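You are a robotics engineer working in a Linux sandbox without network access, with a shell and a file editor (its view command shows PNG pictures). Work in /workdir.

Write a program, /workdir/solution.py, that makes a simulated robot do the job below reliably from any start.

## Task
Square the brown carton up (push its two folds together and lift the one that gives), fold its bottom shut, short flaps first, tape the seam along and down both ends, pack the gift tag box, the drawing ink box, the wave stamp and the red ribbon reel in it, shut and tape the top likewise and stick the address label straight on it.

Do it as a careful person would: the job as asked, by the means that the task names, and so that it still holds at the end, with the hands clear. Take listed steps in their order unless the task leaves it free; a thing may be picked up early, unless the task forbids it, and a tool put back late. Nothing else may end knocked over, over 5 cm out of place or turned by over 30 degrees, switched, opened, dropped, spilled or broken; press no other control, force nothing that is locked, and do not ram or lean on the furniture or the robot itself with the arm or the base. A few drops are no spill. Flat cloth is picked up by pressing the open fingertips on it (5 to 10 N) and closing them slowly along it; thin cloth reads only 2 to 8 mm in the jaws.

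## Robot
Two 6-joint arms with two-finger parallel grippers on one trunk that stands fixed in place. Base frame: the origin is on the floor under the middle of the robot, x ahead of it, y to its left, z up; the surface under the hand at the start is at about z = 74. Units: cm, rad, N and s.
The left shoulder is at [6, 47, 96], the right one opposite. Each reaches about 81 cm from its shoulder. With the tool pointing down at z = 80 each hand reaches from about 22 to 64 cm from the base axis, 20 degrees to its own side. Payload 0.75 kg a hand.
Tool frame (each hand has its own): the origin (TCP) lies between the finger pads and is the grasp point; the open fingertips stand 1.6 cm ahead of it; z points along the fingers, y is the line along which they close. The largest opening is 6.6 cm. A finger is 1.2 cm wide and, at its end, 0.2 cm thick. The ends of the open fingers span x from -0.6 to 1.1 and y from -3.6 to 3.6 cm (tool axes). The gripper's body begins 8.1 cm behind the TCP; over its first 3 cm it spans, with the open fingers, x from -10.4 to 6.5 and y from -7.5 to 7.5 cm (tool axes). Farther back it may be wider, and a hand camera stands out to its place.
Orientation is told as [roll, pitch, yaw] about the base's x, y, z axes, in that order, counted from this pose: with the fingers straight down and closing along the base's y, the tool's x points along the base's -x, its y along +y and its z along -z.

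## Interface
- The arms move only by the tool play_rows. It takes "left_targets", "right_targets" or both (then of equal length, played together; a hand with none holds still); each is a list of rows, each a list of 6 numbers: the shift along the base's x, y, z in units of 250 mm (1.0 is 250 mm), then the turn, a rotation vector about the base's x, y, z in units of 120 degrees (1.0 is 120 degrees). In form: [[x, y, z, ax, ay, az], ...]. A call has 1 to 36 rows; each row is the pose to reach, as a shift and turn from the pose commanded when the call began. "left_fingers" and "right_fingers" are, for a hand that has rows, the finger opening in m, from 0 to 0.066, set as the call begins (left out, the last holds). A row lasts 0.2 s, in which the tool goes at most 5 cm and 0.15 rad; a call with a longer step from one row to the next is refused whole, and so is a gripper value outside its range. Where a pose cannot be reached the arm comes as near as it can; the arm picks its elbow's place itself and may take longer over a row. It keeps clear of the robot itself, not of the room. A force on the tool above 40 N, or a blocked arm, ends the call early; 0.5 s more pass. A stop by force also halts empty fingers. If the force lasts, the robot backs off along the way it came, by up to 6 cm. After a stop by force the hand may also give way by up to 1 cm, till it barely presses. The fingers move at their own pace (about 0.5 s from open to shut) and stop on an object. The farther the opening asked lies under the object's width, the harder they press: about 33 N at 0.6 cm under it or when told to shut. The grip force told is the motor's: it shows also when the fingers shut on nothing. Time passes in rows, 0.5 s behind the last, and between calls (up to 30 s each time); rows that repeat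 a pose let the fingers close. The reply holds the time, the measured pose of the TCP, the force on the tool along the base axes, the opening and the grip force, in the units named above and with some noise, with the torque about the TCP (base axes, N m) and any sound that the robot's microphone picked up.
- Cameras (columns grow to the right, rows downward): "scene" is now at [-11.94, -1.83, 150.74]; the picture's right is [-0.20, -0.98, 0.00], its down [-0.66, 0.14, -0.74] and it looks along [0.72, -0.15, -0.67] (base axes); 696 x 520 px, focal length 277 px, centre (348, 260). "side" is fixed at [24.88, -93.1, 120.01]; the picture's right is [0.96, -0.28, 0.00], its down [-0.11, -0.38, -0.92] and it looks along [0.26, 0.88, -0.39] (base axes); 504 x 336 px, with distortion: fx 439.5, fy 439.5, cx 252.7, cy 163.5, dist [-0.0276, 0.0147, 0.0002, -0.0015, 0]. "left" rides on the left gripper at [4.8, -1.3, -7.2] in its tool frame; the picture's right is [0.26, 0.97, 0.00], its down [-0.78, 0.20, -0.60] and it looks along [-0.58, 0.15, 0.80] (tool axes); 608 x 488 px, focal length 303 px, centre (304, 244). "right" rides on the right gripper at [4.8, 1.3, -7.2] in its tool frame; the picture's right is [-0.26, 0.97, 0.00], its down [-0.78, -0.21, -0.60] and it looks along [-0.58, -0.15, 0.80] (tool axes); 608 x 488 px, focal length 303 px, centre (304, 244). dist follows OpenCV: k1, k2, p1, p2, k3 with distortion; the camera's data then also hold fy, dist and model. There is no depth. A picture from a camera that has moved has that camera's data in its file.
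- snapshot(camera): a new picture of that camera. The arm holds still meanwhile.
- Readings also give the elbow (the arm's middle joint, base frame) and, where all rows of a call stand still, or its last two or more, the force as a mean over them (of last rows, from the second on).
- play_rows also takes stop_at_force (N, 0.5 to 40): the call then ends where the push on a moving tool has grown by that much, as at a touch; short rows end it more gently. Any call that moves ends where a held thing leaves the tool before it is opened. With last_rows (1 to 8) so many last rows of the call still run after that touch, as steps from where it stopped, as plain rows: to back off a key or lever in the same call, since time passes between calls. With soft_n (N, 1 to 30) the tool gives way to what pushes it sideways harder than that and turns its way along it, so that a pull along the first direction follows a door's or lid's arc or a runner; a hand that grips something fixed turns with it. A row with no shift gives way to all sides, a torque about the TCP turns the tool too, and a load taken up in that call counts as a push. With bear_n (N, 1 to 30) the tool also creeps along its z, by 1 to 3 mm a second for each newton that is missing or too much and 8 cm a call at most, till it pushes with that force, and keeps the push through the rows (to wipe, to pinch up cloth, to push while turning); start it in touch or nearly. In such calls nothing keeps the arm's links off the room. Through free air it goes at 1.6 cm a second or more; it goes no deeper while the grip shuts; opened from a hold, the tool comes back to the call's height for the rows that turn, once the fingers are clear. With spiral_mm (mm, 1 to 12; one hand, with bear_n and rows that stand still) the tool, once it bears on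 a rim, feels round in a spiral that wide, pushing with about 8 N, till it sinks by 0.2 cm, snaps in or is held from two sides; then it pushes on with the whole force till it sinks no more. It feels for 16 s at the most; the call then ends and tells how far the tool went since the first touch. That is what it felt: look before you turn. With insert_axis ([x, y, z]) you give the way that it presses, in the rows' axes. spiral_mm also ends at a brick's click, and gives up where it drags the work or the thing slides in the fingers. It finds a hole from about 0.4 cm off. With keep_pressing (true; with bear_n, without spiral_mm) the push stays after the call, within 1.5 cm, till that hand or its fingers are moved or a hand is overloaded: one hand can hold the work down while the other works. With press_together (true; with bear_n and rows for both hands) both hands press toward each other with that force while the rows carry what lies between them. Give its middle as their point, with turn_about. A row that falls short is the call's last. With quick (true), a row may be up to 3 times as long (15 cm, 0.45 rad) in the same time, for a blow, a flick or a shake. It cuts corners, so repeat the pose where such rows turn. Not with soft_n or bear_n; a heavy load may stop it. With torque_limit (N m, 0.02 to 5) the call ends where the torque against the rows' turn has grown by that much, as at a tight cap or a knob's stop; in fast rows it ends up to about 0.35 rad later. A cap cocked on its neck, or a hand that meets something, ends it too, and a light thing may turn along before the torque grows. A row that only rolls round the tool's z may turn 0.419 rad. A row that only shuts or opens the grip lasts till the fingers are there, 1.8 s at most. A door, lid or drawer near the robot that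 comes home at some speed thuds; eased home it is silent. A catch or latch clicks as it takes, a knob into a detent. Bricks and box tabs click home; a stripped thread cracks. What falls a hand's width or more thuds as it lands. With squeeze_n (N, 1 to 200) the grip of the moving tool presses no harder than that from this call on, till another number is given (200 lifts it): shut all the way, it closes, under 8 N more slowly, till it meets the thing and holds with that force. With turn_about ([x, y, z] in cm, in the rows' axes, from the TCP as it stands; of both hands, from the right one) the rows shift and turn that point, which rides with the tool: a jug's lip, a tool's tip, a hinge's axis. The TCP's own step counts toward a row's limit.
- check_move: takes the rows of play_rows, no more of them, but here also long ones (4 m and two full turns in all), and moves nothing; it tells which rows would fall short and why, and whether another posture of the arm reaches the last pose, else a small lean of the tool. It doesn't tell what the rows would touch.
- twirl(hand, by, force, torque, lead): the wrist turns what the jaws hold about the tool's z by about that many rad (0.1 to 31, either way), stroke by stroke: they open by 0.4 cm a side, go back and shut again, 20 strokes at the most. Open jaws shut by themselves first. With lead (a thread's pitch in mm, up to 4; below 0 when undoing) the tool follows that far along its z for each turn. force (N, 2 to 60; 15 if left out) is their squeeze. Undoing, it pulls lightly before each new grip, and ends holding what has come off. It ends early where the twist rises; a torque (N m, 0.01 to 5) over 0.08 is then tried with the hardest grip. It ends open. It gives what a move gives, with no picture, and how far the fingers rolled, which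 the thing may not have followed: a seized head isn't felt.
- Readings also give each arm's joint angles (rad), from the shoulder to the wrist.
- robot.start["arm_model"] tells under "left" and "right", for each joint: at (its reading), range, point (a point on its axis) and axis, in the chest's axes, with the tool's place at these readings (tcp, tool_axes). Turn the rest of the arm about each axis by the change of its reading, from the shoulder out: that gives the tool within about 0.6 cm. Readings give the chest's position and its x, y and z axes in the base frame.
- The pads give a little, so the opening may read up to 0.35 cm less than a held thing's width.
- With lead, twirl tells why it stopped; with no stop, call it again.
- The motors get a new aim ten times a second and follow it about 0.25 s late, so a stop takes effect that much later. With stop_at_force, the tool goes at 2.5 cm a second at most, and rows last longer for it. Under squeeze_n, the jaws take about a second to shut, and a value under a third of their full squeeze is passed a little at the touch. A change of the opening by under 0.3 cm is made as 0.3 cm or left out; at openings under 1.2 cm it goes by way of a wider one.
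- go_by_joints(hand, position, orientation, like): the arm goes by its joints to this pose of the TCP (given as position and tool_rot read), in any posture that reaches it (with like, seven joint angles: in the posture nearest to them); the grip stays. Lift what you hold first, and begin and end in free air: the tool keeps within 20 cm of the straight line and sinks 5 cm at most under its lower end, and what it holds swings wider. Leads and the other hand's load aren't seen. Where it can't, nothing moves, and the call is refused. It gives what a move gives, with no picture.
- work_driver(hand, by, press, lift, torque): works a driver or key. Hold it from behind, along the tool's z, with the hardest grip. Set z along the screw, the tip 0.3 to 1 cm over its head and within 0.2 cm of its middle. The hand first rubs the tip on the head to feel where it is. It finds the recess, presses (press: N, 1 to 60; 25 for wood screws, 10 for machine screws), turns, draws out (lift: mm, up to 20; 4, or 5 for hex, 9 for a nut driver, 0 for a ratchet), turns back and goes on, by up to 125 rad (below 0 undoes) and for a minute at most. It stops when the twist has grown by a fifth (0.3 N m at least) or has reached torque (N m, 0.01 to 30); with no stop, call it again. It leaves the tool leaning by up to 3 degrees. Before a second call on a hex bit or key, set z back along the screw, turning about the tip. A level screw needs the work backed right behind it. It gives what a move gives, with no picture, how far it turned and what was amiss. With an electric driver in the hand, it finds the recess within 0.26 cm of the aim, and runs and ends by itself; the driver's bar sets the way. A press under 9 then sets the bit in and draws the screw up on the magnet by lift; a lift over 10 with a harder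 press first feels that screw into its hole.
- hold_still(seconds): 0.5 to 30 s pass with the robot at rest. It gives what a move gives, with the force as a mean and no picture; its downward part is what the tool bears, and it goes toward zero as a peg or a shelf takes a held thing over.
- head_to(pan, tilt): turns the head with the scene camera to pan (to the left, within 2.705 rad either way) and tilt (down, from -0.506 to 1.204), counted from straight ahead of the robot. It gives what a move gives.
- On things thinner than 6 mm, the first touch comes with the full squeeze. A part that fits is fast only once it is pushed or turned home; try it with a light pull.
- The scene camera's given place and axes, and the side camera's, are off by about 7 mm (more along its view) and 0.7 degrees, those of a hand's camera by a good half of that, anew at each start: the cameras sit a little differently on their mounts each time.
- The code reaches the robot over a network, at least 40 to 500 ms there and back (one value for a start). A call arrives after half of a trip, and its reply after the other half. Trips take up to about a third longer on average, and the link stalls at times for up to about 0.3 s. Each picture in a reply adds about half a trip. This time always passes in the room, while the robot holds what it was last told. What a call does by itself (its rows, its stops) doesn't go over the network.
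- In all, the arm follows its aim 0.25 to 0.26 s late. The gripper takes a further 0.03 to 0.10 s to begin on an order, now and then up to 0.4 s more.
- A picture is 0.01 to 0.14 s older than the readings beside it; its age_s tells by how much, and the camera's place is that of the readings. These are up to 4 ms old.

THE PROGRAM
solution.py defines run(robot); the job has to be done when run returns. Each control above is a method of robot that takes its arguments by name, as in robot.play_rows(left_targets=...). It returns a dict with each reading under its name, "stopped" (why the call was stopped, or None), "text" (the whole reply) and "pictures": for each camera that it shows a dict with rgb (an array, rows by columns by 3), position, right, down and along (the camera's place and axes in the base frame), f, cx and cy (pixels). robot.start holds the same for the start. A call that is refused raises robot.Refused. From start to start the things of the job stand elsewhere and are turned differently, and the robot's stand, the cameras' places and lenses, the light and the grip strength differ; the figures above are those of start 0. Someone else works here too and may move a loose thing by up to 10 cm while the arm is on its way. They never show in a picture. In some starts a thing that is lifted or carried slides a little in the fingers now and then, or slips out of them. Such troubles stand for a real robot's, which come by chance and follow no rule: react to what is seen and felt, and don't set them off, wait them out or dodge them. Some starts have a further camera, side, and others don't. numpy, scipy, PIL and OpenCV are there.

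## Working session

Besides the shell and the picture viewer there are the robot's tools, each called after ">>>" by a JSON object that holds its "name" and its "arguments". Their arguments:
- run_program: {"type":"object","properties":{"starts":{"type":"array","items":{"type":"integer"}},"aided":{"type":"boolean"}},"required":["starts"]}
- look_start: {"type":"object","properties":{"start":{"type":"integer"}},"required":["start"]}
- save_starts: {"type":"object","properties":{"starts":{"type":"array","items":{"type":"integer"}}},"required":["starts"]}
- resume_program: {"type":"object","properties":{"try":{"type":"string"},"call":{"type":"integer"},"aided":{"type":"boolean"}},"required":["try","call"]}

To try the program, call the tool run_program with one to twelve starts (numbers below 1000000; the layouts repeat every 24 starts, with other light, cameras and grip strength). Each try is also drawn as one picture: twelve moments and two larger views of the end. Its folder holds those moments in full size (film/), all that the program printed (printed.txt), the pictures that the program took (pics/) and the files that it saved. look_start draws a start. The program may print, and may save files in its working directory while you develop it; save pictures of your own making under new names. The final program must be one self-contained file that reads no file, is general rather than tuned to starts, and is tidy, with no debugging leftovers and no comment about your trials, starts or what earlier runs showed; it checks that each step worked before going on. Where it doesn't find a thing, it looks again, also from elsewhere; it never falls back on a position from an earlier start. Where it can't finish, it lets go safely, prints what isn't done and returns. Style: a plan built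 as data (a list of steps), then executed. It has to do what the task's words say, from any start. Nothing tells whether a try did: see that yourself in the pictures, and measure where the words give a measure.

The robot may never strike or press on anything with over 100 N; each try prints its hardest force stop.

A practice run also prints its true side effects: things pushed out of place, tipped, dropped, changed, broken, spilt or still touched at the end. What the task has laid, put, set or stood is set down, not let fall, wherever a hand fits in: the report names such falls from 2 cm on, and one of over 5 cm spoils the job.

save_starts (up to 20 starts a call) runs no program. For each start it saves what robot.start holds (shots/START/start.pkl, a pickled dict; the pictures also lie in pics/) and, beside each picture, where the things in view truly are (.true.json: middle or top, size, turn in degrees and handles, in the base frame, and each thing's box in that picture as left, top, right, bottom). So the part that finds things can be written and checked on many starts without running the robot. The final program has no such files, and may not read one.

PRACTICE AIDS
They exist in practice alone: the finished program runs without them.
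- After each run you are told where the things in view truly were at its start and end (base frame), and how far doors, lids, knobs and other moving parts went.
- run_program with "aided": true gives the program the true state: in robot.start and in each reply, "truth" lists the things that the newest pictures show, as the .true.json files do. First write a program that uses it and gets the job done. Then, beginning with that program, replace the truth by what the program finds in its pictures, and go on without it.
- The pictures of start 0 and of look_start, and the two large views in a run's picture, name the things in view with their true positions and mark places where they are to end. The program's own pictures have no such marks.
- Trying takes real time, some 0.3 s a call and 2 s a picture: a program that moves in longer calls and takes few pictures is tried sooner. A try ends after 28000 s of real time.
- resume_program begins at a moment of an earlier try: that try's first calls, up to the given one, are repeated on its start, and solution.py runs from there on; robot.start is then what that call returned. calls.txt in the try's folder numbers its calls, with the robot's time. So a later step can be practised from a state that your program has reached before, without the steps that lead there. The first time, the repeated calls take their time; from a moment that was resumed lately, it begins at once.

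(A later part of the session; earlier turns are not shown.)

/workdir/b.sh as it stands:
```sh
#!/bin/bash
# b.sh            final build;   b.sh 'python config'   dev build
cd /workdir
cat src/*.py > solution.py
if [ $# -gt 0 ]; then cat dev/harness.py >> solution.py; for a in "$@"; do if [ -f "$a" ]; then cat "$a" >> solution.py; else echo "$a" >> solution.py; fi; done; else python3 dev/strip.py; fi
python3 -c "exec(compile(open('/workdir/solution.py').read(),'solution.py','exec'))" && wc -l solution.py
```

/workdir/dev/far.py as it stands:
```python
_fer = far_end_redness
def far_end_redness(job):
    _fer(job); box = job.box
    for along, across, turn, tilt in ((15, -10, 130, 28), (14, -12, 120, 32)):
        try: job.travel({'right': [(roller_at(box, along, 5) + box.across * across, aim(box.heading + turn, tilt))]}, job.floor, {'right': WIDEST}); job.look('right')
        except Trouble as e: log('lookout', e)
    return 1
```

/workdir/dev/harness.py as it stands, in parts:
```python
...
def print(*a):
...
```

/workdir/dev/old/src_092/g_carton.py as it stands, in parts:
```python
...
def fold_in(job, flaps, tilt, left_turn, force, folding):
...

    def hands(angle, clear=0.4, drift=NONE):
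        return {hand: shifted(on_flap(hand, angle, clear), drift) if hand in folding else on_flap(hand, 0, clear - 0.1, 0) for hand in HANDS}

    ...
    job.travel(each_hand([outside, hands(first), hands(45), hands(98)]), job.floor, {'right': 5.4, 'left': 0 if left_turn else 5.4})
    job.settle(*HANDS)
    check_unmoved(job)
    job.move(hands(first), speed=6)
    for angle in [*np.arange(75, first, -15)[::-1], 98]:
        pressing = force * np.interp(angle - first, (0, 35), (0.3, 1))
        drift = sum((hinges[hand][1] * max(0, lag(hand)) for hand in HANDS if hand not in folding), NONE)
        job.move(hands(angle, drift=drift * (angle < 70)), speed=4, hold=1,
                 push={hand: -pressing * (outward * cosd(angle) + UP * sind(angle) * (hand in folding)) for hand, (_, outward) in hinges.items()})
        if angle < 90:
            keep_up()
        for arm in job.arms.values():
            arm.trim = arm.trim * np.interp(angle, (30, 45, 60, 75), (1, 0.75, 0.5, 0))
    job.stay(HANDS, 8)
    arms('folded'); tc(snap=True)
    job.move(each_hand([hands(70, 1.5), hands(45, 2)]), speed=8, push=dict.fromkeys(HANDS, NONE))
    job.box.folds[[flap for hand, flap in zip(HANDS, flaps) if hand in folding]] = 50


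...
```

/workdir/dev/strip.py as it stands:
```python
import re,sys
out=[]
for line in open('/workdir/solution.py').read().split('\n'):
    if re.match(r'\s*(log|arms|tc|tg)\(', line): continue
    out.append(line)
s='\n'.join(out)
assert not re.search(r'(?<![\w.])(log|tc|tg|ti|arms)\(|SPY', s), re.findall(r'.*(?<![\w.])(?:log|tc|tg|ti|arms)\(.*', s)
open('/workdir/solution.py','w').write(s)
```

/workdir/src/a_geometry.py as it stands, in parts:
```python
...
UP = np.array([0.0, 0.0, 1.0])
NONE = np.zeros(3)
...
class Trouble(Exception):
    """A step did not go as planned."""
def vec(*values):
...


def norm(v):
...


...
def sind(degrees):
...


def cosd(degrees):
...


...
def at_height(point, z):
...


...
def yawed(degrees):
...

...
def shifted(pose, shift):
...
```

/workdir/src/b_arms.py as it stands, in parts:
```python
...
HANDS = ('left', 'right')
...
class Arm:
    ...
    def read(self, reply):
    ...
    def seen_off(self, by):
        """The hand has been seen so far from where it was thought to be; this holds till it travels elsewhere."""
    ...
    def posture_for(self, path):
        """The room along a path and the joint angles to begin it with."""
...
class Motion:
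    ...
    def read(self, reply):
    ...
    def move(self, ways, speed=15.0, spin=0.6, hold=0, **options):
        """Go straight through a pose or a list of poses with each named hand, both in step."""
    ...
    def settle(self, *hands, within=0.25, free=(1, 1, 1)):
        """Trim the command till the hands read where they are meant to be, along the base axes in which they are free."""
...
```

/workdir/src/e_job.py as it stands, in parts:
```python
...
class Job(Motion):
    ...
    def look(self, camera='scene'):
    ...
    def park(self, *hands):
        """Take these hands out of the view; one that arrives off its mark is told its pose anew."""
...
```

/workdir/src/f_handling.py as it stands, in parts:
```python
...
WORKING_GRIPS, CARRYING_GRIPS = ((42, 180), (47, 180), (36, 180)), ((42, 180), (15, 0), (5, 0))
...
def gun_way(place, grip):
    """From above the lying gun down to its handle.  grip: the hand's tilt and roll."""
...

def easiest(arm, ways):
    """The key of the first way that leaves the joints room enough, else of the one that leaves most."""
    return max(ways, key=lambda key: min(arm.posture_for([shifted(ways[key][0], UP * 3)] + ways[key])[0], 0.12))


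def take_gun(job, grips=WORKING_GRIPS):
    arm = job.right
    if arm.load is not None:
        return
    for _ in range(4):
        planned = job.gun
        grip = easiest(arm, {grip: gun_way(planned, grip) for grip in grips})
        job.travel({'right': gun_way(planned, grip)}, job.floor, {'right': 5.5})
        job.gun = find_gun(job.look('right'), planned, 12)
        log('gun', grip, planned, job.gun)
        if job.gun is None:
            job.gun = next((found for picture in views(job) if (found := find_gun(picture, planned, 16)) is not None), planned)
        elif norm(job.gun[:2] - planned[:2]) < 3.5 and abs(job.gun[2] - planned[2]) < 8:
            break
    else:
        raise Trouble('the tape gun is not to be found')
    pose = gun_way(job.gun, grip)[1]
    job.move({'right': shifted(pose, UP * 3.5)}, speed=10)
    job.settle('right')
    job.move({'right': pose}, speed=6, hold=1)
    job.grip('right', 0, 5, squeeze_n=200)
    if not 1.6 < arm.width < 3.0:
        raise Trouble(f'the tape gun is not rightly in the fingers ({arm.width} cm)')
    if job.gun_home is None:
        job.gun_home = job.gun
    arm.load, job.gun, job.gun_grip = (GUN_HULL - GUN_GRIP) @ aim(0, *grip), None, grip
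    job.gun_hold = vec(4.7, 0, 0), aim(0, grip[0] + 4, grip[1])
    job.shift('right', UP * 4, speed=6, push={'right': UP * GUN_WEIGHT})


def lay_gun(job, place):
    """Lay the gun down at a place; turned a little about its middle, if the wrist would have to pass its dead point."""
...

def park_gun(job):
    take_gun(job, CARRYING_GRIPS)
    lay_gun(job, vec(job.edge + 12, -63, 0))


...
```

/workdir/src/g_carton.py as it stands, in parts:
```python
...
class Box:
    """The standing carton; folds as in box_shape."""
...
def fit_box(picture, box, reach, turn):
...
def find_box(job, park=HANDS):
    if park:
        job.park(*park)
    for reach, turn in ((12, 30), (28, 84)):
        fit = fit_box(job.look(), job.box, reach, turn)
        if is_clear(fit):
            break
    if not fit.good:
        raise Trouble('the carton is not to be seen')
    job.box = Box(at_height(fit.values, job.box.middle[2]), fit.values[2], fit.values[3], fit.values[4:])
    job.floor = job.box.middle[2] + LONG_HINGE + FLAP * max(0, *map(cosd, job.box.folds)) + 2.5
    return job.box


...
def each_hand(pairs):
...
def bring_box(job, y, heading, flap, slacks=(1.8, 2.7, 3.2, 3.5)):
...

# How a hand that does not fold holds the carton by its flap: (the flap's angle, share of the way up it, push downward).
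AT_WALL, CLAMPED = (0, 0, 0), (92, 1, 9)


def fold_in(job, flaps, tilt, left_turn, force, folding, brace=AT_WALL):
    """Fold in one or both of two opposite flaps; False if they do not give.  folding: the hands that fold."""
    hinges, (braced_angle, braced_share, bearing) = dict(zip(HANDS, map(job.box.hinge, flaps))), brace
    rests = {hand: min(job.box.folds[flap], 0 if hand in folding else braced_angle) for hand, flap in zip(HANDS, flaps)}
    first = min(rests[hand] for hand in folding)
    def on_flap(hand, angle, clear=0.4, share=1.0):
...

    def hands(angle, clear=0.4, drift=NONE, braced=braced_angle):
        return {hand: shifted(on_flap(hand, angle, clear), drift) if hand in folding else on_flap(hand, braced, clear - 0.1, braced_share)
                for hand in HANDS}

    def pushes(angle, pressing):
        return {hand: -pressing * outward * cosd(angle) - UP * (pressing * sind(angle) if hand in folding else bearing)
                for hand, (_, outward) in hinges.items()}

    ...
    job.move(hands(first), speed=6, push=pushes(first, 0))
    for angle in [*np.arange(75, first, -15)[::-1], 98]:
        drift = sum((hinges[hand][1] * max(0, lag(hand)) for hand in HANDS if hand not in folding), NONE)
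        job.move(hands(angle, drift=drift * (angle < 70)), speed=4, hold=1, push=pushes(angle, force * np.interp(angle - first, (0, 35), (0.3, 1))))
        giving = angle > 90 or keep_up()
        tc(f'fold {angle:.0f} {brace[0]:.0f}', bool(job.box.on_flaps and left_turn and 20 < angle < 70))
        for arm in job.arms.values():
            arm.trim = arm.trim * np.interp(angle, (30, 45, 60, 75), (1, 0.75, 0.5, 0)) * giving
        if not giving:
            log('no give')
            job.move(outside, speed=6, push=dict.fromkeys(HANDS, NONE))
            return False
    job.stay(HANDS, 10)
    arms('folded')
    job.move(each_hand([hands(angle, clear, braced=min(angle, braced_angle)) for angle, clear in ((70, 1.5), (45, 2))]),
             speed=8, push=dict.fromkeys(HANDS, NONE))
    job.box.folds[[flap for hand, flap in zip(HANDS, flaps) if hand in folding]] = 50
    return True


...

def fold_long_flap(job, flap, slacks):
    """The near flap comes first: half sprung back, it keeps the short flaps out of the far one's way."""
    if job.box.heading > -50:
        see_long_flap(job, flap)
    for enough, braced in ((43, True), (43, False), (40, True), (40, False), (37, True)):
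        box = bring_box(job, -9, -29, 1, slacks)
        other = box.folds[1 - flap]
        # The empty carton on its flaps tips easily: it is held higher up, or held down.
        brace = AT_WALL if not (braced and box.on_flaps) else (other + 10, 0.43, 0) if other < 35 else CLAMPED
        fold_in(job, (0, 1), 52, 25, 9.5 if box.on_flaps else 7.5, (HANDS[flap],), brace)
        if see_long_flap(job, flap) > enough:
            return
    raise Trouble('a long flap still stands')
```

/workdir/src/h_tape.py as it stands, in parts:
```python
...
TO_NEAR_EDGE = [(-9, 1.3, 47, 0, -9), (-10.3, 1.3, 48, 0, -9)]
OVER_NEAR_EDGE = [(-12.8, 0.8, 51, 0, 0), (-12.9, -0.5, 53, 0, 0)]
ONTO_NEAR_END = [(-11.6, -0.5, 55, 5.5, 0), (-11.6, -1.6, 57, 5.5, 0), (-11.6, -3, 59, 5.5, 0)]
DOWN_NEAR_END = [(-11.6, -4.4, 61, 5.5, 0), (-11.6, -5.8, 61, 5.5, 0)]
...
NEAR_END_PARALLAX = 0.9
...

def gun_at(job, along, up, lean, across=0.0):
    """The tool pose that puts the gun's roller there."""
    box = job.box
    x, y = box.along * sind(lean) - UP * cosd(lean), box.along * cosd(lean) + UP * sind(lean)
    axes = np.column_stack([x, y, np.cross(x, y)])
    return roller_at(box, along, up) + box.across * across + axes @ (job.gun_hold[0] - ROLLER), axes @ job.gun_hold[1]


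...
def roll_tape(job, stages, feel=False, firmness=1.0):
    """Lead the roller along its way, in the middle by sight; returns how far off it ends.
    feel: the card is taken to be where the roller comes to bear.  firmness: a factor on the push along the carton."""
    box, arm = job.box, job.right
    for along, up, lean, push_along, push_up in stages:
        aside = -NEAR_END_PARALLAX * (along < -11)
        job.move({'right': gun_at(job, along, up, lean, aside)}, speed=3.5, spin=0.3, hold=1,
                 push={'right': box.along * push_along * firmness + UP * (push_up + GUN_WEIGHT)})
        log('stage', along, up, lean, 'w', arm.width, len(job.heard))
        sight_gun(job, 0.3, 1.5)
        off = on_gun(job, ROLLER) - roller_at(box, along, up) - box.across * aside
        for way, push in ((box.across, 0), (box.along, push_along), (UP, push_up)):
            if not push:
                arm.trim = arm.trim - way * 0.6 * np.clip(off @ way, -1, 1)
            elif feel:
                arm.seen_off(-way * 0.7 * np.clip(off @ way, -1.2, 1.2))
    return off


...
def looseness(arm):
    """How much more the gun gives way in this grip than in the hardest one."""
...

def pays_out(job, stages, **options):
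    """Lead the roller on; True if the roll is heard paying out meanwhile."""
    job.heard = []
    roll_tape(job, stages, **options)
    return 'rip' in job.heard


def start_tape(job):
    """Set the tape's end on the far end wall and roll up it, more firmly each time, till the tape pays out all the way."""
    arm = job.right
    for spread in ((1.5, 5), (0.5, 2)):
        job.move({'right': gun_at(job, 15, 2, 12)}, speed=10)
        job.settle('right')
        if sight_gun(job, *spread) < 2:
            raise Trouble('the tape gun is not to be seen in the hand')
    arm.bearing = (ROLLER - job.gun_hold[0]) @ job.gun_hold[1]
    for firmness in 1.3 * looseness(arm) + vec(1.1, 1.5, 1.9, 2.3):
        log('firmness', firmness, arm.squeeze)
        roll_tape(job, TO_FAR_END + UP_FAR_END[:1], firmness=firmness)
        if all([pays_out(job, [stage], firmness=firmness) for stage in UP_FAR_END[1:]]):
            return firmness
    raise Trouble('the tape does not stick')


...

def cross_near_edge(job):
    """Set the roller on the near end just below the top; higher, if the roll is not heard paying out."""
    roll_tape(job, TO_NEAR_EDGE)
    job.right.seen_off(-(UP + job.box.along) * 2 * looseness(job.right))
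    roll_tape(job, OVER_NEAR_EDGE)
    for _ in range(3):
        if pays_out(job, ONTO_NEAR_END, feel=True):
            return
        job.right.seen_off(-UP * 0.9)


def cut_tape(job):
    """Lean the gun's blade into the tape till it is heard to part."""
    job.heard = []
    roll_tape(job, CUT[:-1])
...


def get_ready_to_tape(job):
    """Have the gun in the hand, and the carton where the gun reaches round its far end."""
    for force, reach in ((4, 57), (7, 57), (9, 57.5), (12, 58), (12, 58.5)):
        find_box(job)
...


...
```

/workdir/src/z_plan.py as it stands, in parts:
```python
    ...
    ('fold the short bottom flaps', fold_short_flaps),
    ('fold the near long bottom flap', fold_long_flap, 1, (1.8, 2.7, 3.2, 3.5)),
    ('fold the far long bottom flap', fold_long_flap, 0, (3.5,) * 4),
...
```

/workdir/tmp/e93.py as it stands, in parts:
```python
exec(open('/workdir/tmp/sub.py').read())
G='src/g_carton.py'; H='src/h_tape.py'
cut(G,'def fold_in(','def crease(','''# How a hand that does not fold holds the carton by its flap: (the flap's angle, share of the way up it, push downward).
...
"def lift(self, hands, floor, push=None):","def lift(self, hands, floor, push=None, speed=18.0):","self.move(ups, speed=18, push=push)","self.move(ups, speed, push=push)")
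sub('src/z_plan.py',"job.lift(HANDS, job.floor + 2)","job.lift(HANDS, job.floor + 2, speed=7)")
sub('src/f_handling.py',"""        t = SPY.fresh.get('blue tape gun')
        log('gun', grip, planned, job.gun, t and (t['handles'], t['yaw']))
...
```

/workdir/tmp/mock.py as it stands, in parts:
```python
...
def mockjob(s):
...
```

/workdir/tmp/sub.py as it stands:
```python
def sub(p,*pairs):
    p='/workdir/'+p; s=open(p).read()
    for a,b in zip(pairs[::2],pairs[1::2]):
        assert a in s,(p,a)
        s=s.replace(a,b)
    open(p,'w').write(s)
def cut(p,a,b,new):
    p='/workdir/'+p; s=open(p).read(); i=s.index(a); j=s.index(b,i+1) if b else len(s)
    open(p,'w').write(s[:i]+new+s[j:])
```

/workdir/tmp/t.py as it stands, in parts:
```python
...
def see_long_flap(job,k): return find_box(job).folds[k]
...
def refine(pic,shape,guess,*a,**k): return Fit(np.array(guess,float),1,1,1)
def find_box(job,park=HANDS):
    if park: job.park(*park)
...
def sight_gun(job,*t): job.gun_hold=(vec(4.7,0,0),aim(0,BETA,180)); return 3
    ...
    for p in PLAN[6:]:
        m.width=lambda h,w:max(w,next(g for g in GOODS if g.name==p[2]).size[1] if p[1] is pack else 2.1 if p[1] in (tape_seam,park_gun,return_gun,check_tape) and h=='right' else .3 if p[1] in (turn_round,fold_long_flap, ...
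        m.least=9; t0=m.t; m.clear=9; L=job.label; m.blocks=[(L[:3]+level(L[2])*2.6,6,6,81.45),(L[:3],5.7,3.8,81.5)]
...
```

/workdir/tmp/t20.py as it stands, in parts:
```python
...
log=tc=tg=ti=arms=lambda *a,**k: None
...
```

```bash
cd /workdir; cat > tmp/e94.py <<'E'
exec(open('/workdir/tmp/sub.py').read())
G='src/g_carton.py'; H='src/h_tape.py'; F='src/f_handling.py'; Z='src/z_plan.py'
cut(G,'def find_box(job','    job.box = Box(at_height(fit.values','''def box_fits(job):
    """Fits of the carton, from what is believed of it to ever wider guesses."""
    box = job.box
    for reach, turn in ((12, 30), (28, 84)):
        picture = job.look()
        for long_folds in (box.folds[:2], (0, 50), (50, 50), (0, 0)):
            yield fit_box(picture, replace(box, folds=vec(*long_folds, *box.folds[2:])), reach, turn)


def find_box(job, park=HANDS):
    if park:
        job.park(*park)
    fits, copies = itertools.tee(box_fits(job))
    fit = next(filter(is_clear, fits), None) or max(copies, key=lambda fit: (fit.good, fit.edges * fit.fill))
    if not fit.good:
        raise Trouble('the carton is not to be seen')
''')
sub(G,'''# How a hand that does not fold holds the carton by its flap: (the flap's angle, share of the way up it, push downward).
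AT_WALL, CLAMPED = (0, 0, 0), (92, 1, 9)


def fold_in(job, flaps, tilt, left_turn, force, folding, brace=AT_WALL):
    """Fold in one or both of two opposite flaps; False if they do not give.  folding: the hands that fold."""
    hinges, (braced_angle, braced_share, bearing) = dict(zip(HANDS, map(job.box.hinge, flaps))), brace
''','''# How a hand that does not fold holds the carton by its flap: (the flap's angle, share of the way up it).
AT_WALL = (0, 0)


def fold_in(job, flaps, tilt, left_turn, force, folding, brace=AT_WALL, upto=98):
    """Fold in one or both of two opposite flaps; False if they do not give.  folding: the hands that fold."""
    hinges, (braced_angle, braced_share) = dict(zip(HANDS, map(job.box.hinge, flaps))), brace
''',
'def hands(angle, clear=0.4, drift=NONE, braced=braced_angle):','def hands(angle, clear=0.4, drift=NONE):',
'else on_flap(hand, braced, clear - 0.1, braced_share)','else on_flap(hand, braced_angle, clear - 0.1, braced_share)',
'''-pressing * outward * cosd(angle) - UP * (pressing * sind(angle) if hand in folding else bearing)
                for hand, (_, outward) in hinges.items()}''','''-pressing * (outward * cosd(angle) + UP * sind(angle) * (hand in folding)) for hand, (_, outward) in hinges.items()}''',
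'''        if not giving:
            log('no give')
            job.move(outside, speed=6, push=dict.fromkeys(HANDS, NONE))
            return False
''','''        if not giving or upto <= angle < 90:
            log('give', giving)
            job.move(outside, speed=6, push=dict.fromkeys(HANDS, NONE))
            return giving
''',
'''    job.move(each_hand([hands(angle, clear, braced=min(angle, braced_angle)) for angle, clear in ((70, 1.5), (45, 2))]),
             speed=8, push=dict.fromkeys(HANDS, NONE))
''','''    job.move(each_hand([hands(70, 1.5), hands(45, 2)]), speed=8, push=dict.fromkeys(HANDS, NONE))
''')
cut(G,'def fold_long_flap(',None,'''def brace_for(box, flap):
    """The empty carton on its flaps tips easily: while the other long flap stands, it is held higher up, by that one."""
    other = box.folds[1 - flap]
    return (other + 10, 0.43) if box.on_flaps and other < 35 else AT_WALL


def ease_far_flap(job):
    """Bend the far long flap a little while the near one still stands; later it folds more lightly."""
    for _ in range(3):
        box = bring_box(job, -9, -29, 1)
        if fold_in(job, (0, 1), 52, 25, 9.5, ('left',), brace_for(box, 0), upto=30):
            box.folds[0] = 12
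            return


def fold_long_flap(job, flap, slacks):
    """The near flap comes first: half sprung back, it keeps the short flaps out of the far one's way."""
    if job.box.heading > -50:
        see_long_flap(job, flap)
    for enough, braced in ((43, True), (43, False), (40, True), (40, False), (37, True)):
        box = bring_box(job, -9, -29, 1, slacks)
        fold_in(job, (0, 1), 52, 25, 9.5 if box.on_flaps else 7.5, (HANDS[flap],), brace_for(box, flap) if braced else AT_WALL)
        if see_long_flap(job, flap) > enough:
            return
    raise Trouble('a long flap still stands')
''')
sub(Z,"""    ('fold the near long bottom flap', fold_long_flap, 1, (1.8, 2.7, 3.2, 3.5)),""","""    ('ease the far long bottom flap', ease_far_flap),
    ('fold the near long bottom flap', fold_long_flap, 1, (3.5,) * 4),""")
sub(H,'''def gun_at(job, along, up, lean, across=0.0):''','''def gun_at(job, along, up, lean, across=0.0, twist=0.0):''',
'''    axes = np.column_stack([x, y, np.cross(x, y)])
    return roller_at''','''    axes = yawed(twist) @ np.column_stack([x, y, np.cross(x, y)])
    return roller_at''',
'''        aside = -NEAR_END_PARALLAX * (along < -11)
        job.move({'right': gun_at(job, along, up, lean, aside)}, speed=3.5, spin=0.3, hold=1,
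''','''        # A push along the carton twists the gun in a loose grip; the hand turns against that.
        aside, twist = -NEAR_END_PARALLAX * (along < -11), 2 * push_along * firmness * looseness(arm) ** 2
        job.move({'right': gun_at(job, along, up, lean, aside, twist)}, speed=3.5, spin=0.3, hold=1,
''',
'''    for spread in ((1.5, 5), (0.5, 2)):
        job.move({'right': gun_at(job, 15, 2, 12)}, speed=10)
        job.settle('right')
        if sight_gun(job, *spread) < 2:
            raise Trouble('the tape gun is not to be seen in the hand')
''','''    sightings = 0
    for spread in ((1.5, 5), (1, 4), (0.7, 3), (0.5, 2)):
        job.move({'right': gun_at(job, 15, 2, 12)}, speed=10)
        job.settle('right')
        sightings += sight_gun(job, *spread) > 1
        if sightings == 2:
            break
    else:
        raise Trouble('the tape gun is not to be seen in the hand')
''',
'for firmness in 1.3 * looseness(arm) + vec(1.1, 1.5, 1.9, 2.3):','for firmness in np.minimum(1.3 * looseness(arm) + vec(1.1, 1.5, 1.8), (1.6, 1.8, 1.8)):',
'''    cross_near_edge(job)
    roll_tape(job, DOWN_NEAR_END, feel=True)
''','''    firmness = 1 + 0.5 * looseness(job.right)
    cross_near_edge(job, firmness)
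    roll_tape(job, DOWN_NEAR_END, True, firmness)
''',
'''    """Have the gun in the hand, and the carton where the gun reaches round its far end."""
''','''    """Have the gun freshly gripped, and the carton where the gun reaches round its far end."""
    if job.gun is None or norm((job.gun - gun_park(job))[:2]) > 3:
        park_gun(job)
''')
cut(H,'def cross_near_edge(','def cut_tape(','''def cross_near_edge(job, firmness):
    """Set the roller on the near end just below the top: lower, if it catches on the edge; higher, if the roll is not heard paying out."""
    arm, inward = job.right, UP + job.box.along
    roll_tape(job, TO_NEAR_EDGE)
    arm.seen_off(-inward * 0.9 * looseness(arm))
    roll_tape(job, OVER_NEAR_EDGE)
    for _ in range(3):
        job.heard = []
        if roll_tape(job, ONTO_NEAR_END[:2], True, firmness) @ UP > 1.3:
            arm.trim = NONE
            arm.seen_off(inward * 0.6)
            roll_tape(job, OVER_NEAR_EDGE[1:])
            continue
        roll_tape(job, ONTO_NEAR_END[2:], True, firmness)
        if 'rip' in job.heard:
            return
        arm.seen_off(-UP * 0.8)


''')
sub(H,'''def pays_out(job, stages, **options):
    """Lead the roller on; True if the roll is heard paying out meanwhile."""
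    job.heard = []
    roll_tape(job, stages, **options)
''','''def pays_out(job, stage, firmness):
    """Lead the roller on; True if the roll is heard paying out meanwhile."""
    job.heard = []
    roll_tape(job, [stage], firmness=firmness)
''','pays_out(job, [stage], firmness=firmness)','pays_out(job, stage, firmness)')
sub(F,'def easiest(arm, ways):','def easiest(arm, ways, enough=0.12):','+ ways[key])[0], 0.12))','+ ways[key])[0], enough))',
'easiest(arm, {grip: gun_way(planned, grip) for grip in grips})','easiest(arm, {grip: gun_way(planned, grip) for grip in grips}, 0.2)',
'''def park_gun(job):
    take_gun(job, CARRYING_GRIPS)
    lay_gun(job, vec(job.edge + 12, -63, 0))
''','''def gun_park(job):
    return vec(job.edge + 12, -63, 0)


def park_gun(job):
    take_gun(job, CARRYING_GRIPS)
    lay_gun(job, gun_park(job))
''')
E
python3 tmp/e94.py; grep -n "class Fit" -A14 src/c_vision.py; ./b.sh dev/far.py; cat > tmp/t21.py <<'E'
exec(open('/workdir/tmp/mock.py').read())
job,m=mockjob(5)
for e in (23,26,29,32,35):
    for h in (-8,0,8):
        print(e,h,[round(job.right.posture_for([shifted(w[0],UP*3)]+w)[0],2) for w in (gun_way(vec(e+12,-63,h),g) for g in WORKING_GRIPS)])
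E
python3 tmp/t21.py; python3 tmp/t20.py | grep False; python3 tmp/t.py
```

```text
211:class Fit:
212-    values: np.ndarray
213-    edges: float
214-    fill: float
215-    shown: float
216-
217-    @property
218-    def good(self):
219-        return self.edges > 0.5 and self.fill > max(0.28, 0.2 / self.edges) and self.shown > 0.3
220-
221-
222-def adjust(sights, guess, spread, slacks, on_dark=False):
223-    """Move outlines onto the edges in pictures.  sights: (picture, shape) pairs with common parameters.
224-
225-    spread: how far each parameter may be from the guess; slacks: how far off the edges are looked for, round by round.
2759 solution.py
23 -8 [np.float64(0.25), np.float64(0.36), np.float64(0.17)]
23 0 [np.float64(0.33), np.float64(0.43), np.float64(0.26)]
23 8 [np.float64(0.43), np.float64(0.51), np.float64(0.34)]
26 -8 [np.float64(0.2), np.float64(0.31), np.float64(0.14)]
26 0 [np.float64(0.29), np.float64(0.38), np.float64(0.23)]
26 8 [np.float64(0.39), np.float64(0.47), np.float64(0.31)]
29 -8 [np.float64(0.16), np.float64(0.26), np.float64(0.11)]
29 0 [np.float64(0.26), np.float64(0.34), np.float64(0.2)]
29 8 [np.float64(0.36), np.float64(0.43), np.float64(0.29)]
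32 -8 [np.float64(0.12), np.float64(0.21), np.float64(0.08)]
32 0 [np.float64(0.23), np.float64(0.3), np.float64(0.18)]
32 8 [np.float64(0.33), np.float64(0.39), np.float64(0.26)]
35 -8 [np.float64(0.09), np.float64(0.16), np.float64(0.07)]
35 0 [np.float64(0.21), np.float64(0.26), np.float64(0.16)]
35 8 [np.float64(0.31), np.float64(0.36), np.float64(0.24)]
0 [63.5  6.5  1.  81.5]
28 18 ease the far long bottom flap the flap is not in the fingers ['ease_far_flap:509', 'bring_box:377', 'swing:359']
21 [69.1 14.1  4.  81.5]
35 18 ease the far long bottom flap the flap is not in the fingers ['ease_far_flap:509', 'bring_box:377', 'swing:359']
16 [ 53.5  11.9 -14.   81.5]
23 12 ease the far long bottom flap the flap is not in the fingers ['ease_far_flap:509', 'bring_box:377', 'swing:359']
22 [ 61.2  11.7 -26.   81.5]
28 24 ease the far long bottom flap the flap is not in the fingers ['ease_far_flap:509', 'bring_box:377', 'swing:359']
2 [58.8  2.6  7.  81.5]
30 18 ease the far long bottom flap the flap is not in the fingers ['ease_far_flap:509', 'bring_box:377', 'swing:359']
16 [ 53.5  11.9 -14.   81.5]
28 18 ease the far long bottom flap the flap is not in the fingers ['ease_far_flap:509', 'bring_box:377', 'swing:359']
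```

```bash
cd /workdir; python3 - <<'E'
exec(open('/workdir/tmp/sub.py').read())
F='src/f_handling.py'
sub(F,'def take_gun(job, grips=WORKING_GRIPS):','def take_gun(job, grips=WORKING_GRIPS, room=0.12):','for grip in grips}, 0.2)','for grip in grips}, room)','take_gun(job, CARRYING_GRIPS)','take_gun(job, CARRYING_GRIPS, 0.2)')
sub('tmp/t.py','(turn_round,fold_long_flap,','(turn_round,ease_far_flap,fold_long_flap,')
E
./b.sh dev/far.py; python3 tmp/t.py; sed -n '/^def run/,$p' dev/harness.py | head -60
```

```text
2759 solution.py
0 [63.5  6.5  1.  81.5]
ok 932.9999999999995 4 494
21 [69.1 14.1  4.  81.5]
ok 933.9999999999998 4 494
16 [ 53.5  11.9 -14.   81.5]
    FEEDER turn the carton over 0.9 ('left', [46.0, -3.0, 85.0])
    FEEDER slide the carton away from the label feeder 0.9 ('left', [48.0, 1.0, 84.0])
ok 960.0999999999993 4 511
22 [ 61.2  11.7 -26.   81.5]
ok 934.3999999999995 4 494
2 [58.8  2.6  7.  81.5]
     lay the label on the top 0.12 ('left', 6, [41.0, -12.0, 95.0], 53.1)
ok 935.6999999999996 2 491
16 [ 53.5  11.9 -14.   81.5]
    FEEDER turn the carton over 0.9 ('left', [46.0, -3.0, 85.0])
    FEEDER slide the carton away from the label feeder 0.9 ('left', [48.0, 1.0, 84.0])
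ok 934.9999999999995 4 494
def run(robot):
    global SPY
    SPY = Spy(robot); job = SPY.job = Job(SPY); first = 0; saved = []
    if robot.start['t'] > 0:
        for f in sorted(glob.glob('/workdir/runs/*/steps.pkl'), reverse=True):
            hit = [e for e in pickle.load(open(f, 'rb')) if -6 < e['t'] - SPY.t < 3 and all(abs(e['p'][h] - job.arms[h].joints).max() < 0.02 for h in HANDS if len(e['p'][h]) == 6) and len(e['p']['left']) == 6]
            if hit:
                e = hit[-1]
                if FROM: e = ([x for x in hit if x['next'] == FROM] or hit)[0]
                job.__dict__.update(thaw(e['job'])); job.left, job.right = job.arms['left'], job.arms['right']; job.held = {h: v and (next(g for g in job.goods if g.name == v[0].name), v[1]) for h, v in job.held.items()}; SPY.n = e['n']
                for a in job.arms.values():
                    for k, v in Arm(a.name).__dict__.items(): a.__dict__.setdefault(k, v)
                name = FROM or e['next']; first = [p[0] for p in PLAN].index(name) if name else len(PLAN); print('resumed', f[14:17], name); break
        else: print('NO STATE'); return
    def wrapped(i, what, act):
        def go(job, *a):
            SPY.step = what
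            try: act(job, *a)
            except Exception as e:
                log('TROUBLE in', what, ':', str(e)[:150], [f.name + ':' + str(f.lineno) for f in traceback.extract_tb(e.__traceback__)[1:(4 if isinstance(e, Trouble) else 12)]]); raise
            saved.append(dict(t=SPY.t, n=SPY.n, p={h: job.arms[h].joints - job.arms[h].misread for h in HANDS}, job=state(job), next=PLAN[i + 1][0] if i + 1 < len(PLAN) else None))
            pickle.dump(saved, open('steps.pkl', 'wb')); log(f'#{SPY.n} {what}')
        return go
    last = [p[0] for p in PLAN].index(STOP) + 1 if STOP else len(PLAN)
    execute(job, [(p[0], wrapped(i, p[0], p[1]), *p[2:]) for i, p in enumerate(PLAN)][first:last])
    if EXTRA and 'hands clear' in SPY.step: EXTRA(job)
    print('pictures', SPY.pics, 'last step:', SPY.step, SPY.n)
def inspect(job):
    b = job.box
    if b is None: return
    try:
        for hand, pose in (('right', (b.top + b.along * 16 + UP * 12 - b.across * 6, aim(b.heading + 150, 15))), ('right', (b.top - b.along * 3 + UP * 13, aim(b.heading + 60, 5)))):
            job.travel({hand: pose}, job.floor, {hand: WIDEST}); job.look(hand); log('label', ti('address label')); tc()
        job.park()
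    except Trouble as e: log('inspect', e)
```

```bash
cd /workdir; ./b.sh "EXTRA=inspect"; cp -r src dev/old/src_094
```

```text
2753 solution.py
```

>>> {"name": "run_program", "arguments": {"starts": [4,18,21,17,97,99,101,96,7,12,9,11], "aided": true}}

```text
start 4: the program ran to its end; ended at 1472 s after 1011 calls; force stops 0; side effects: none; picture: runs/094_start4/film.png
truly, at the start (base frame, cm): gift tag box middle [40.0, 2.3, 75.5], turned 150.0 degrees; brown carton inside top [51.1, -16.5, 81.3], turned -88.0 degrees; drawing ink box middle [37.2, 14.1, 76.7], turned 36.0 degrees; wave stamp middle [53.4, 4.0, 75.3], turned 48.0 degrees; red ribbon reel middle [50.7, 15.7, 75.2], turned -139.0 degrees; address label middle [64.0, 9.8, 81.5], turned -87.0 degrees; brown carton left bottom flap middle [47.2, -13.6, 74.8], turned to 0.0 degrees (shut 90.0, open 0.0); brown carton front bottom flap middle [47.0, -16.7, 74.2], turned to 0.0 degrees (shut 90.0, open 0.0); brown carton back bottom flap middle [47.5, -30.6, 75.1], turned to 0.0 degrees (shut 90.0, open 0.0); brown carton left wall middle [55.5, -13.3, 74.8], turned to 2.0 degrees (shut 90.0, open 0.0); brown carton right bottom flap middle [48.0, -33.6, 74.4], turned to -0.0 degrees (shut 90.0, open 0.0); brown carton back wall middle [56.1, -30.3, 75.1], turned to 178.0 degrees (shut 90.0, open 0.0); brown carton left top flap middle [63.7, -13.0, 74.8], turned to 0.0 degrees (shut 90.0, open 0.0); brown carton front top flap middle [64.2, -16.0, 74.2], turned to 0.0 degrees (shut 90.0, open 0.0); label feeder middle [66.6, 9.9, 77.7], turned -87.0 degrees; brown carton back top flap middle [64.7, -30.0, 75.1], turned to 0.0 degrees (shut 90.0, open 0.0)
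truly, at the end (base frame, cm): brown carton middle [46.3, -9.9, 79.2], turned -30.0 degrees; gift tag box middle [37.4, -13.9, 76.2], turned -118.0 degrees; brown carton inside top [42.7, -16.1, 74.8], turned -30.0 degrees; drawing ink box middle [45.1, -12.6, 77.1], turned 58.0 degrees; wave stamp middle [45.9, -20.7, 76.1], turned -120.0 degrees; red ribbon reel middle [41.2, -18.7, 75.5], turned 11.0 degrees; address label middle [44.1, -14.1, 84.5], turned -120.0 degrees; blue tape gun middle [51.4, -47.9, 76.9], turned 16.0 degrees; brown carton back wall middle [39.4, -22.5, 79.2], turned to 91.7 degrees (shut 90.0, open 0.0); brown carton back top flap middle [41.2, -19.4, 84.3], turned to 90.2 degrees (shut 90.0, open 0.0); brown carton right top flap middle [48.5, -19.6, 83.9], turned to 90.0 degrees (shut 90.0, open 0.0); brown carton right wall middle [51.6, -21.3, 79.2], turned to 88.3 degrees (shut 90.0, open 0.0); brown carton left top flap middle [37.2, -12.8, 83.9], turned to 90.0 degrees (shut 90.0, open 0.0); brown carton back bottom flap middle [41.2, -19.4, 74.2], turned to 90.0 degrees (shut 90.0, open 0.0); brown carton front top flap middle [44.5, -12.9, 84.3], turned to 90.3 degrees (shut 90.0, open 0.0); brown carton left wall middle [34.0, -11.1, 79.2], turned to 88.3 degrees (shut 90.0, open 0.0)
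truly, parts that move: brown carton left bottom flap turns from 90 (shut) to 0 (open) degrees: 0 at the start, 0 to 156.8 on the way, 89.7 at the end; brown carton front bottom flap turns from 90 (shut) to 0 (open) degrees: 0 at the start, -0.1 to 90.4 on the way, 90 at the end; brown carton back bottom flap turns from 90 (shut) to 0 (open) degrees: 0 at the start, -1.4 to 90.4 on the way, 90 at the end; brown carton left wall turns from 90 (shut) to 0 (open) degrees: 2 at the start, 2 to 135 on the way, 88.3 at the end; brown carton right bottom flap turns from 90 (shut) to 0 (open) degrees: -0 at the start, -0 to 154.3 on the way, 89.7 at the end; brown carton back wall turns from 90 (shut) to 0 (open) degrees: 178 at the start, 45 to 178 on the way, 91.7 at the end; brown carton left top flap turns from 90 (shut) to 0 (open) degrees: 0 at the start, 0 to 150 on the way, 90 at the end; brown carton front top flap turns from 90 (shut) to 0 (open) degrees: 0 at the start, -66.8 to 90.4 on the way, 90.3 at the end
All steps are done.
pictures 194 last step: check the label with the hands clear 1011

start 18: the program ran to its end; ended at 725 s after 489 calls; force stops 2, the hardest at 43 N; side effects: none; picture: runs/094_start18/film.png
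truly, at the start (base frame, cm): brown carton middle [48.0, -14.0, 74.2], turned -90.0 degrees; gift tag box middle [38.8, 1.8, 75.5], turned 51.0 degrees; brown carton inside top [43.5, -14.0, 81.3], turned -90.0 degrees; drawing ink box middle [34.3, 15.7, 76.7], turned 127.0 degrees; wave stamp middle [48.0, 4.0, 75.3], turned -95.0 degrees; red ribbon reel middle [45.3, 16.0, 75.2], turned 54.0 degrees; address label middle [60.5, 9.0, 81.5], turned -90.0 degrees; brown carton left bottom flap middle [39.8, -11.0, 74.8], turned to 0.0 degrees (shut 90.0, open 0.0); brown carton front bottom flap middle [39.4, -14.0, 74.2], turned to 0.0 degrees (shut 90.0, open 0.0); label feeder middle [63.1, 9.0, 77.7], turned -90.0 degrees; brown carton back bottom flap middle [39.4, -28.0, 75.1], turned to 0.0 degrees (shut 90.0, open 0.0); brown carton left wall middle [48.0, -11.0, 74.8], turned to 2.0 degrees (shut 90.0, open 0.0); brown carton right bottom flap middle [39.8, -31.0, 74.4], turned to -0.0 degrees (shut 90.0, open 0.0); brown carton back wall middle [48.0, -28.0, 75.1], turned to 178.0 degrees (shut 90.0, open 0.0); brown carton right wall middle [48.0, -31.0, 74.4], turned to 2.0 degrees (shut 90.0, open 0.0); brown carton left top flap middle [56.2, -11.0, 74.8], turned to 0.0 degrees (shut 90.0, open 0.0)
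truly, at the end (base frame, cm): brown carton middle [38.5, -15.4, 86.1], turned -32.0 degrees; gift tag box middle [36.9, -89.8, 75.5], turned -55.0 degrees; brown carton inside top [42.4, -9.3, 90.6], turned -32.0 degrees; drawing ink box middle [37.3, -79.9, 76.1], turned -103.0 degrees; wave stamp middle [48.7, -88.2, 75.3], turned 101.0 degrees; red ribbon reel middle [48.2, -76.5, 75.2], turned -41.0 degrees; address label middle [60.5, 9.0, 81.5], turned -90.0 degrees; blue tape gun middle [52.1, -49.5, 76.9], turned 10.0 degrees; brown carton left wall middle [33.7, -3.8, 86.1], turned to 90.0 degrees (shut 90.0, open 0.0); brown carton left bottom flap middle [36.7, -5.7, 91.0], turned to 87.0 degrees (shut 90.0, open 0.0); brown carton back bottom flap middle [44.7, -5.6, 93.4], turned to 52.8 degrees (shut 90.0, open 0.0); brown carton back wall middle [46.2, -3.2, 86.1], turned to 90.0 degrees (shut 90.0, open 0.0); brown carton left top flap middle [33.7, -3.8, 77.9], turned to 0.0 degrees (shut 90.0, open 0.0); brown carton front bottom flap middle [40.1, -12.9, 93.4], turned to 53.2 degrees (shut 90.0, open 0.0); brown carton back top flap middle [46.1, -3.2, 77.5], turned to 0.7 degrees (shut 90.0, open 0.0); brown carton right bottom flap middle [48.0, -12.8, 91.0], turned to 87.2 degrees (shut 90.0, open 0.0)
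truly, parts that move: brown carton left bottom flap turns from 90 (shut) to 0 (open) degrees: 0 at the start, 0 to 149.3 on the way, 87 at the end; brown carton front bottom flap turns from 90 (shut) to 0 (open) degrees: 0 at the start, 0 to 90.4 on the way, 53.2 at the end; brown carton back bottom flap turns from 90 (shut) to 0 (open) degrees: 0 at the start, -1.4 to 90.3 on the way, 52.8 at the end; brown carton left wall turns from 90 (shut) to 0 (open) degrees: 2 at the start, 2 to 135 on the way, 90 at the end; brown carton right bottom flap turns from 90 (shut) to 0 (open) degrees: -0 at the start, -0 to 154.7 on the way, 87.2 at the end; brown carton back wall turns from 90 (shut) to 0 (open) degrees: 178 at the start, 45 to 178 on the way, 90 at the end; brown carton right wall turns from 90 (shut) to 0 (open) degrees: 2 at the start, 2 to 135 on the way, 90 at the end; brown carton left top flap turns from 90 (shut) to 0 (open) degrees: 0 at the start, 0 to 0 on the way, 0 at the end
Trouble in "tape the bottom": stopped in row 9 (right hand): the held thing left the tool; the commanded pose 
Trouble in "tape the bottom": stopped in row 4 (right hand): the force on the tool passed its limit at 43 N (t
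Trouble in "tape the bottom": stopped in row 4 (right hand): the force on the tool passed its limit at 40 N (t
Trouble in "tape the bottom": the tape does not stick
Not done: tape the bottom; lay the tape gun aside; check the bottom tape; turn the carton over; spread its lon
pictures 86 last step: tape the bottom 489

start 21: the program ran to its end; ended at 1552 s after 1109 calls; force stops 0; side effects: none; picture: runs/094_start21/film.png
truly, at the start (base frame, cm): brown carton middle [49.3, -13.0, 74.2], turned -101.0 degrees; gift tag box middle [43.5, 6.8, 75.5], turned -126.0 degrees; brown carton inside top [44.9, -12.2, 81.3], turned -101.0 degrees; drawing ink box middle [39.6, 22.3, 76.7], turned 111.0 degrees; wave stamp middle [56.7, 4.8, 75.3], turned 0.0 degrees; red ribbon reel middle [57.0, 13.8, 75.2], turned -105.0 degrees; address label middle [69.1, 14.1, 81.5], turned -86.0 degrees; brown carton back bottom flap middle [38.1, -25.1, 75.1], turned to 0.0 degrees (shut 90.0, open 0.0); brown carton front bottom flap middle [40.8, -11.4, 74.2], turned to 0.0 degrees (shut 90.0, open 0.0); brown carton left bottom flap middle [41.8, -8.5, 74.8], turned to 0.0 degrees (shut 90.0, open 0.0); brown carton back wall middle [46.6, -26.8, 75.1], turned to 178.0 degrees (shut 90.0, open 0.0); brown carton left wall middle [49.8, -10.1, 74.8], turned to 2.0 degrees (shut 90.0, open 0.0); brown carton back top flap middle [55.1, -28.4, 75.1], turned to 0.0 degrees (shut 90.0, open 0.0); brown carton front top flap middle [57.7, -14.7, 74.2], turned to 0.0 degrees (shut 90.0, open 0.0); brown carton left top flap middle [57.9, -11.7, 74.8], turned to 0.0 degrees (shut 90.0, open 0.0); label feeder middle [71.7, 14.3, 77.7], turned -86.0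 degrees
truly, at the end (base frame, cm): brown carton middle [47.3, -10.0, 79.2], turned -29.0 degrees; gift tag box middle [37.9, -13.1, 76.2], turned 59.0 degrees; brown carton inside top [43.8, -16.3, 74.8], turned -29.0 degrees; drawing ink box middle [45.7, -12.7, 77.1], turned 148.0 degrees; wave stamp middle [47.5, -20.8, 76.1], turned 60.0 degrees; red ribbon reel middle [42.1, -18.5, 75.5], turned 53.0 degrees; address label middle [45.6, -14.1, 84.5], turned -119.0 degrees; blue tape gun middle [56.6, -45.4, 76.9], turned 24.0 degrees; brown carton back wall middle [40.4, -22.6, 79.2], turned to 90.4 degrees (shut 90.0, open 0.0); brown carton back top flap middle [42.1, -19.5, 84.3], turned to 89.9 degrees (shut 90.0, open 0.0); brown carton right top flap middle [49.6, -19.6, 83.9], turned to 90.0 degrees (shut 90.0, open 0.0); brown carton right wall middle [52.7, -21.3, 79.2], turned to 89.6 degrees (shut 90.0, open 0.0); brown carton left top flap middle [38.1, -13.1, 83.9], turned to 90.0 degrees (shut 90.0, open 0.0); brown carton back bottom flap middle [42.1, -19.5, 74.2], turned to 90.0 degrees (shut 90.0, open 0.0); brown carton front top flap middle [45.6, -13.1, 84.3], turned to 90.3 degrees (shut 90.0, open 0.0)
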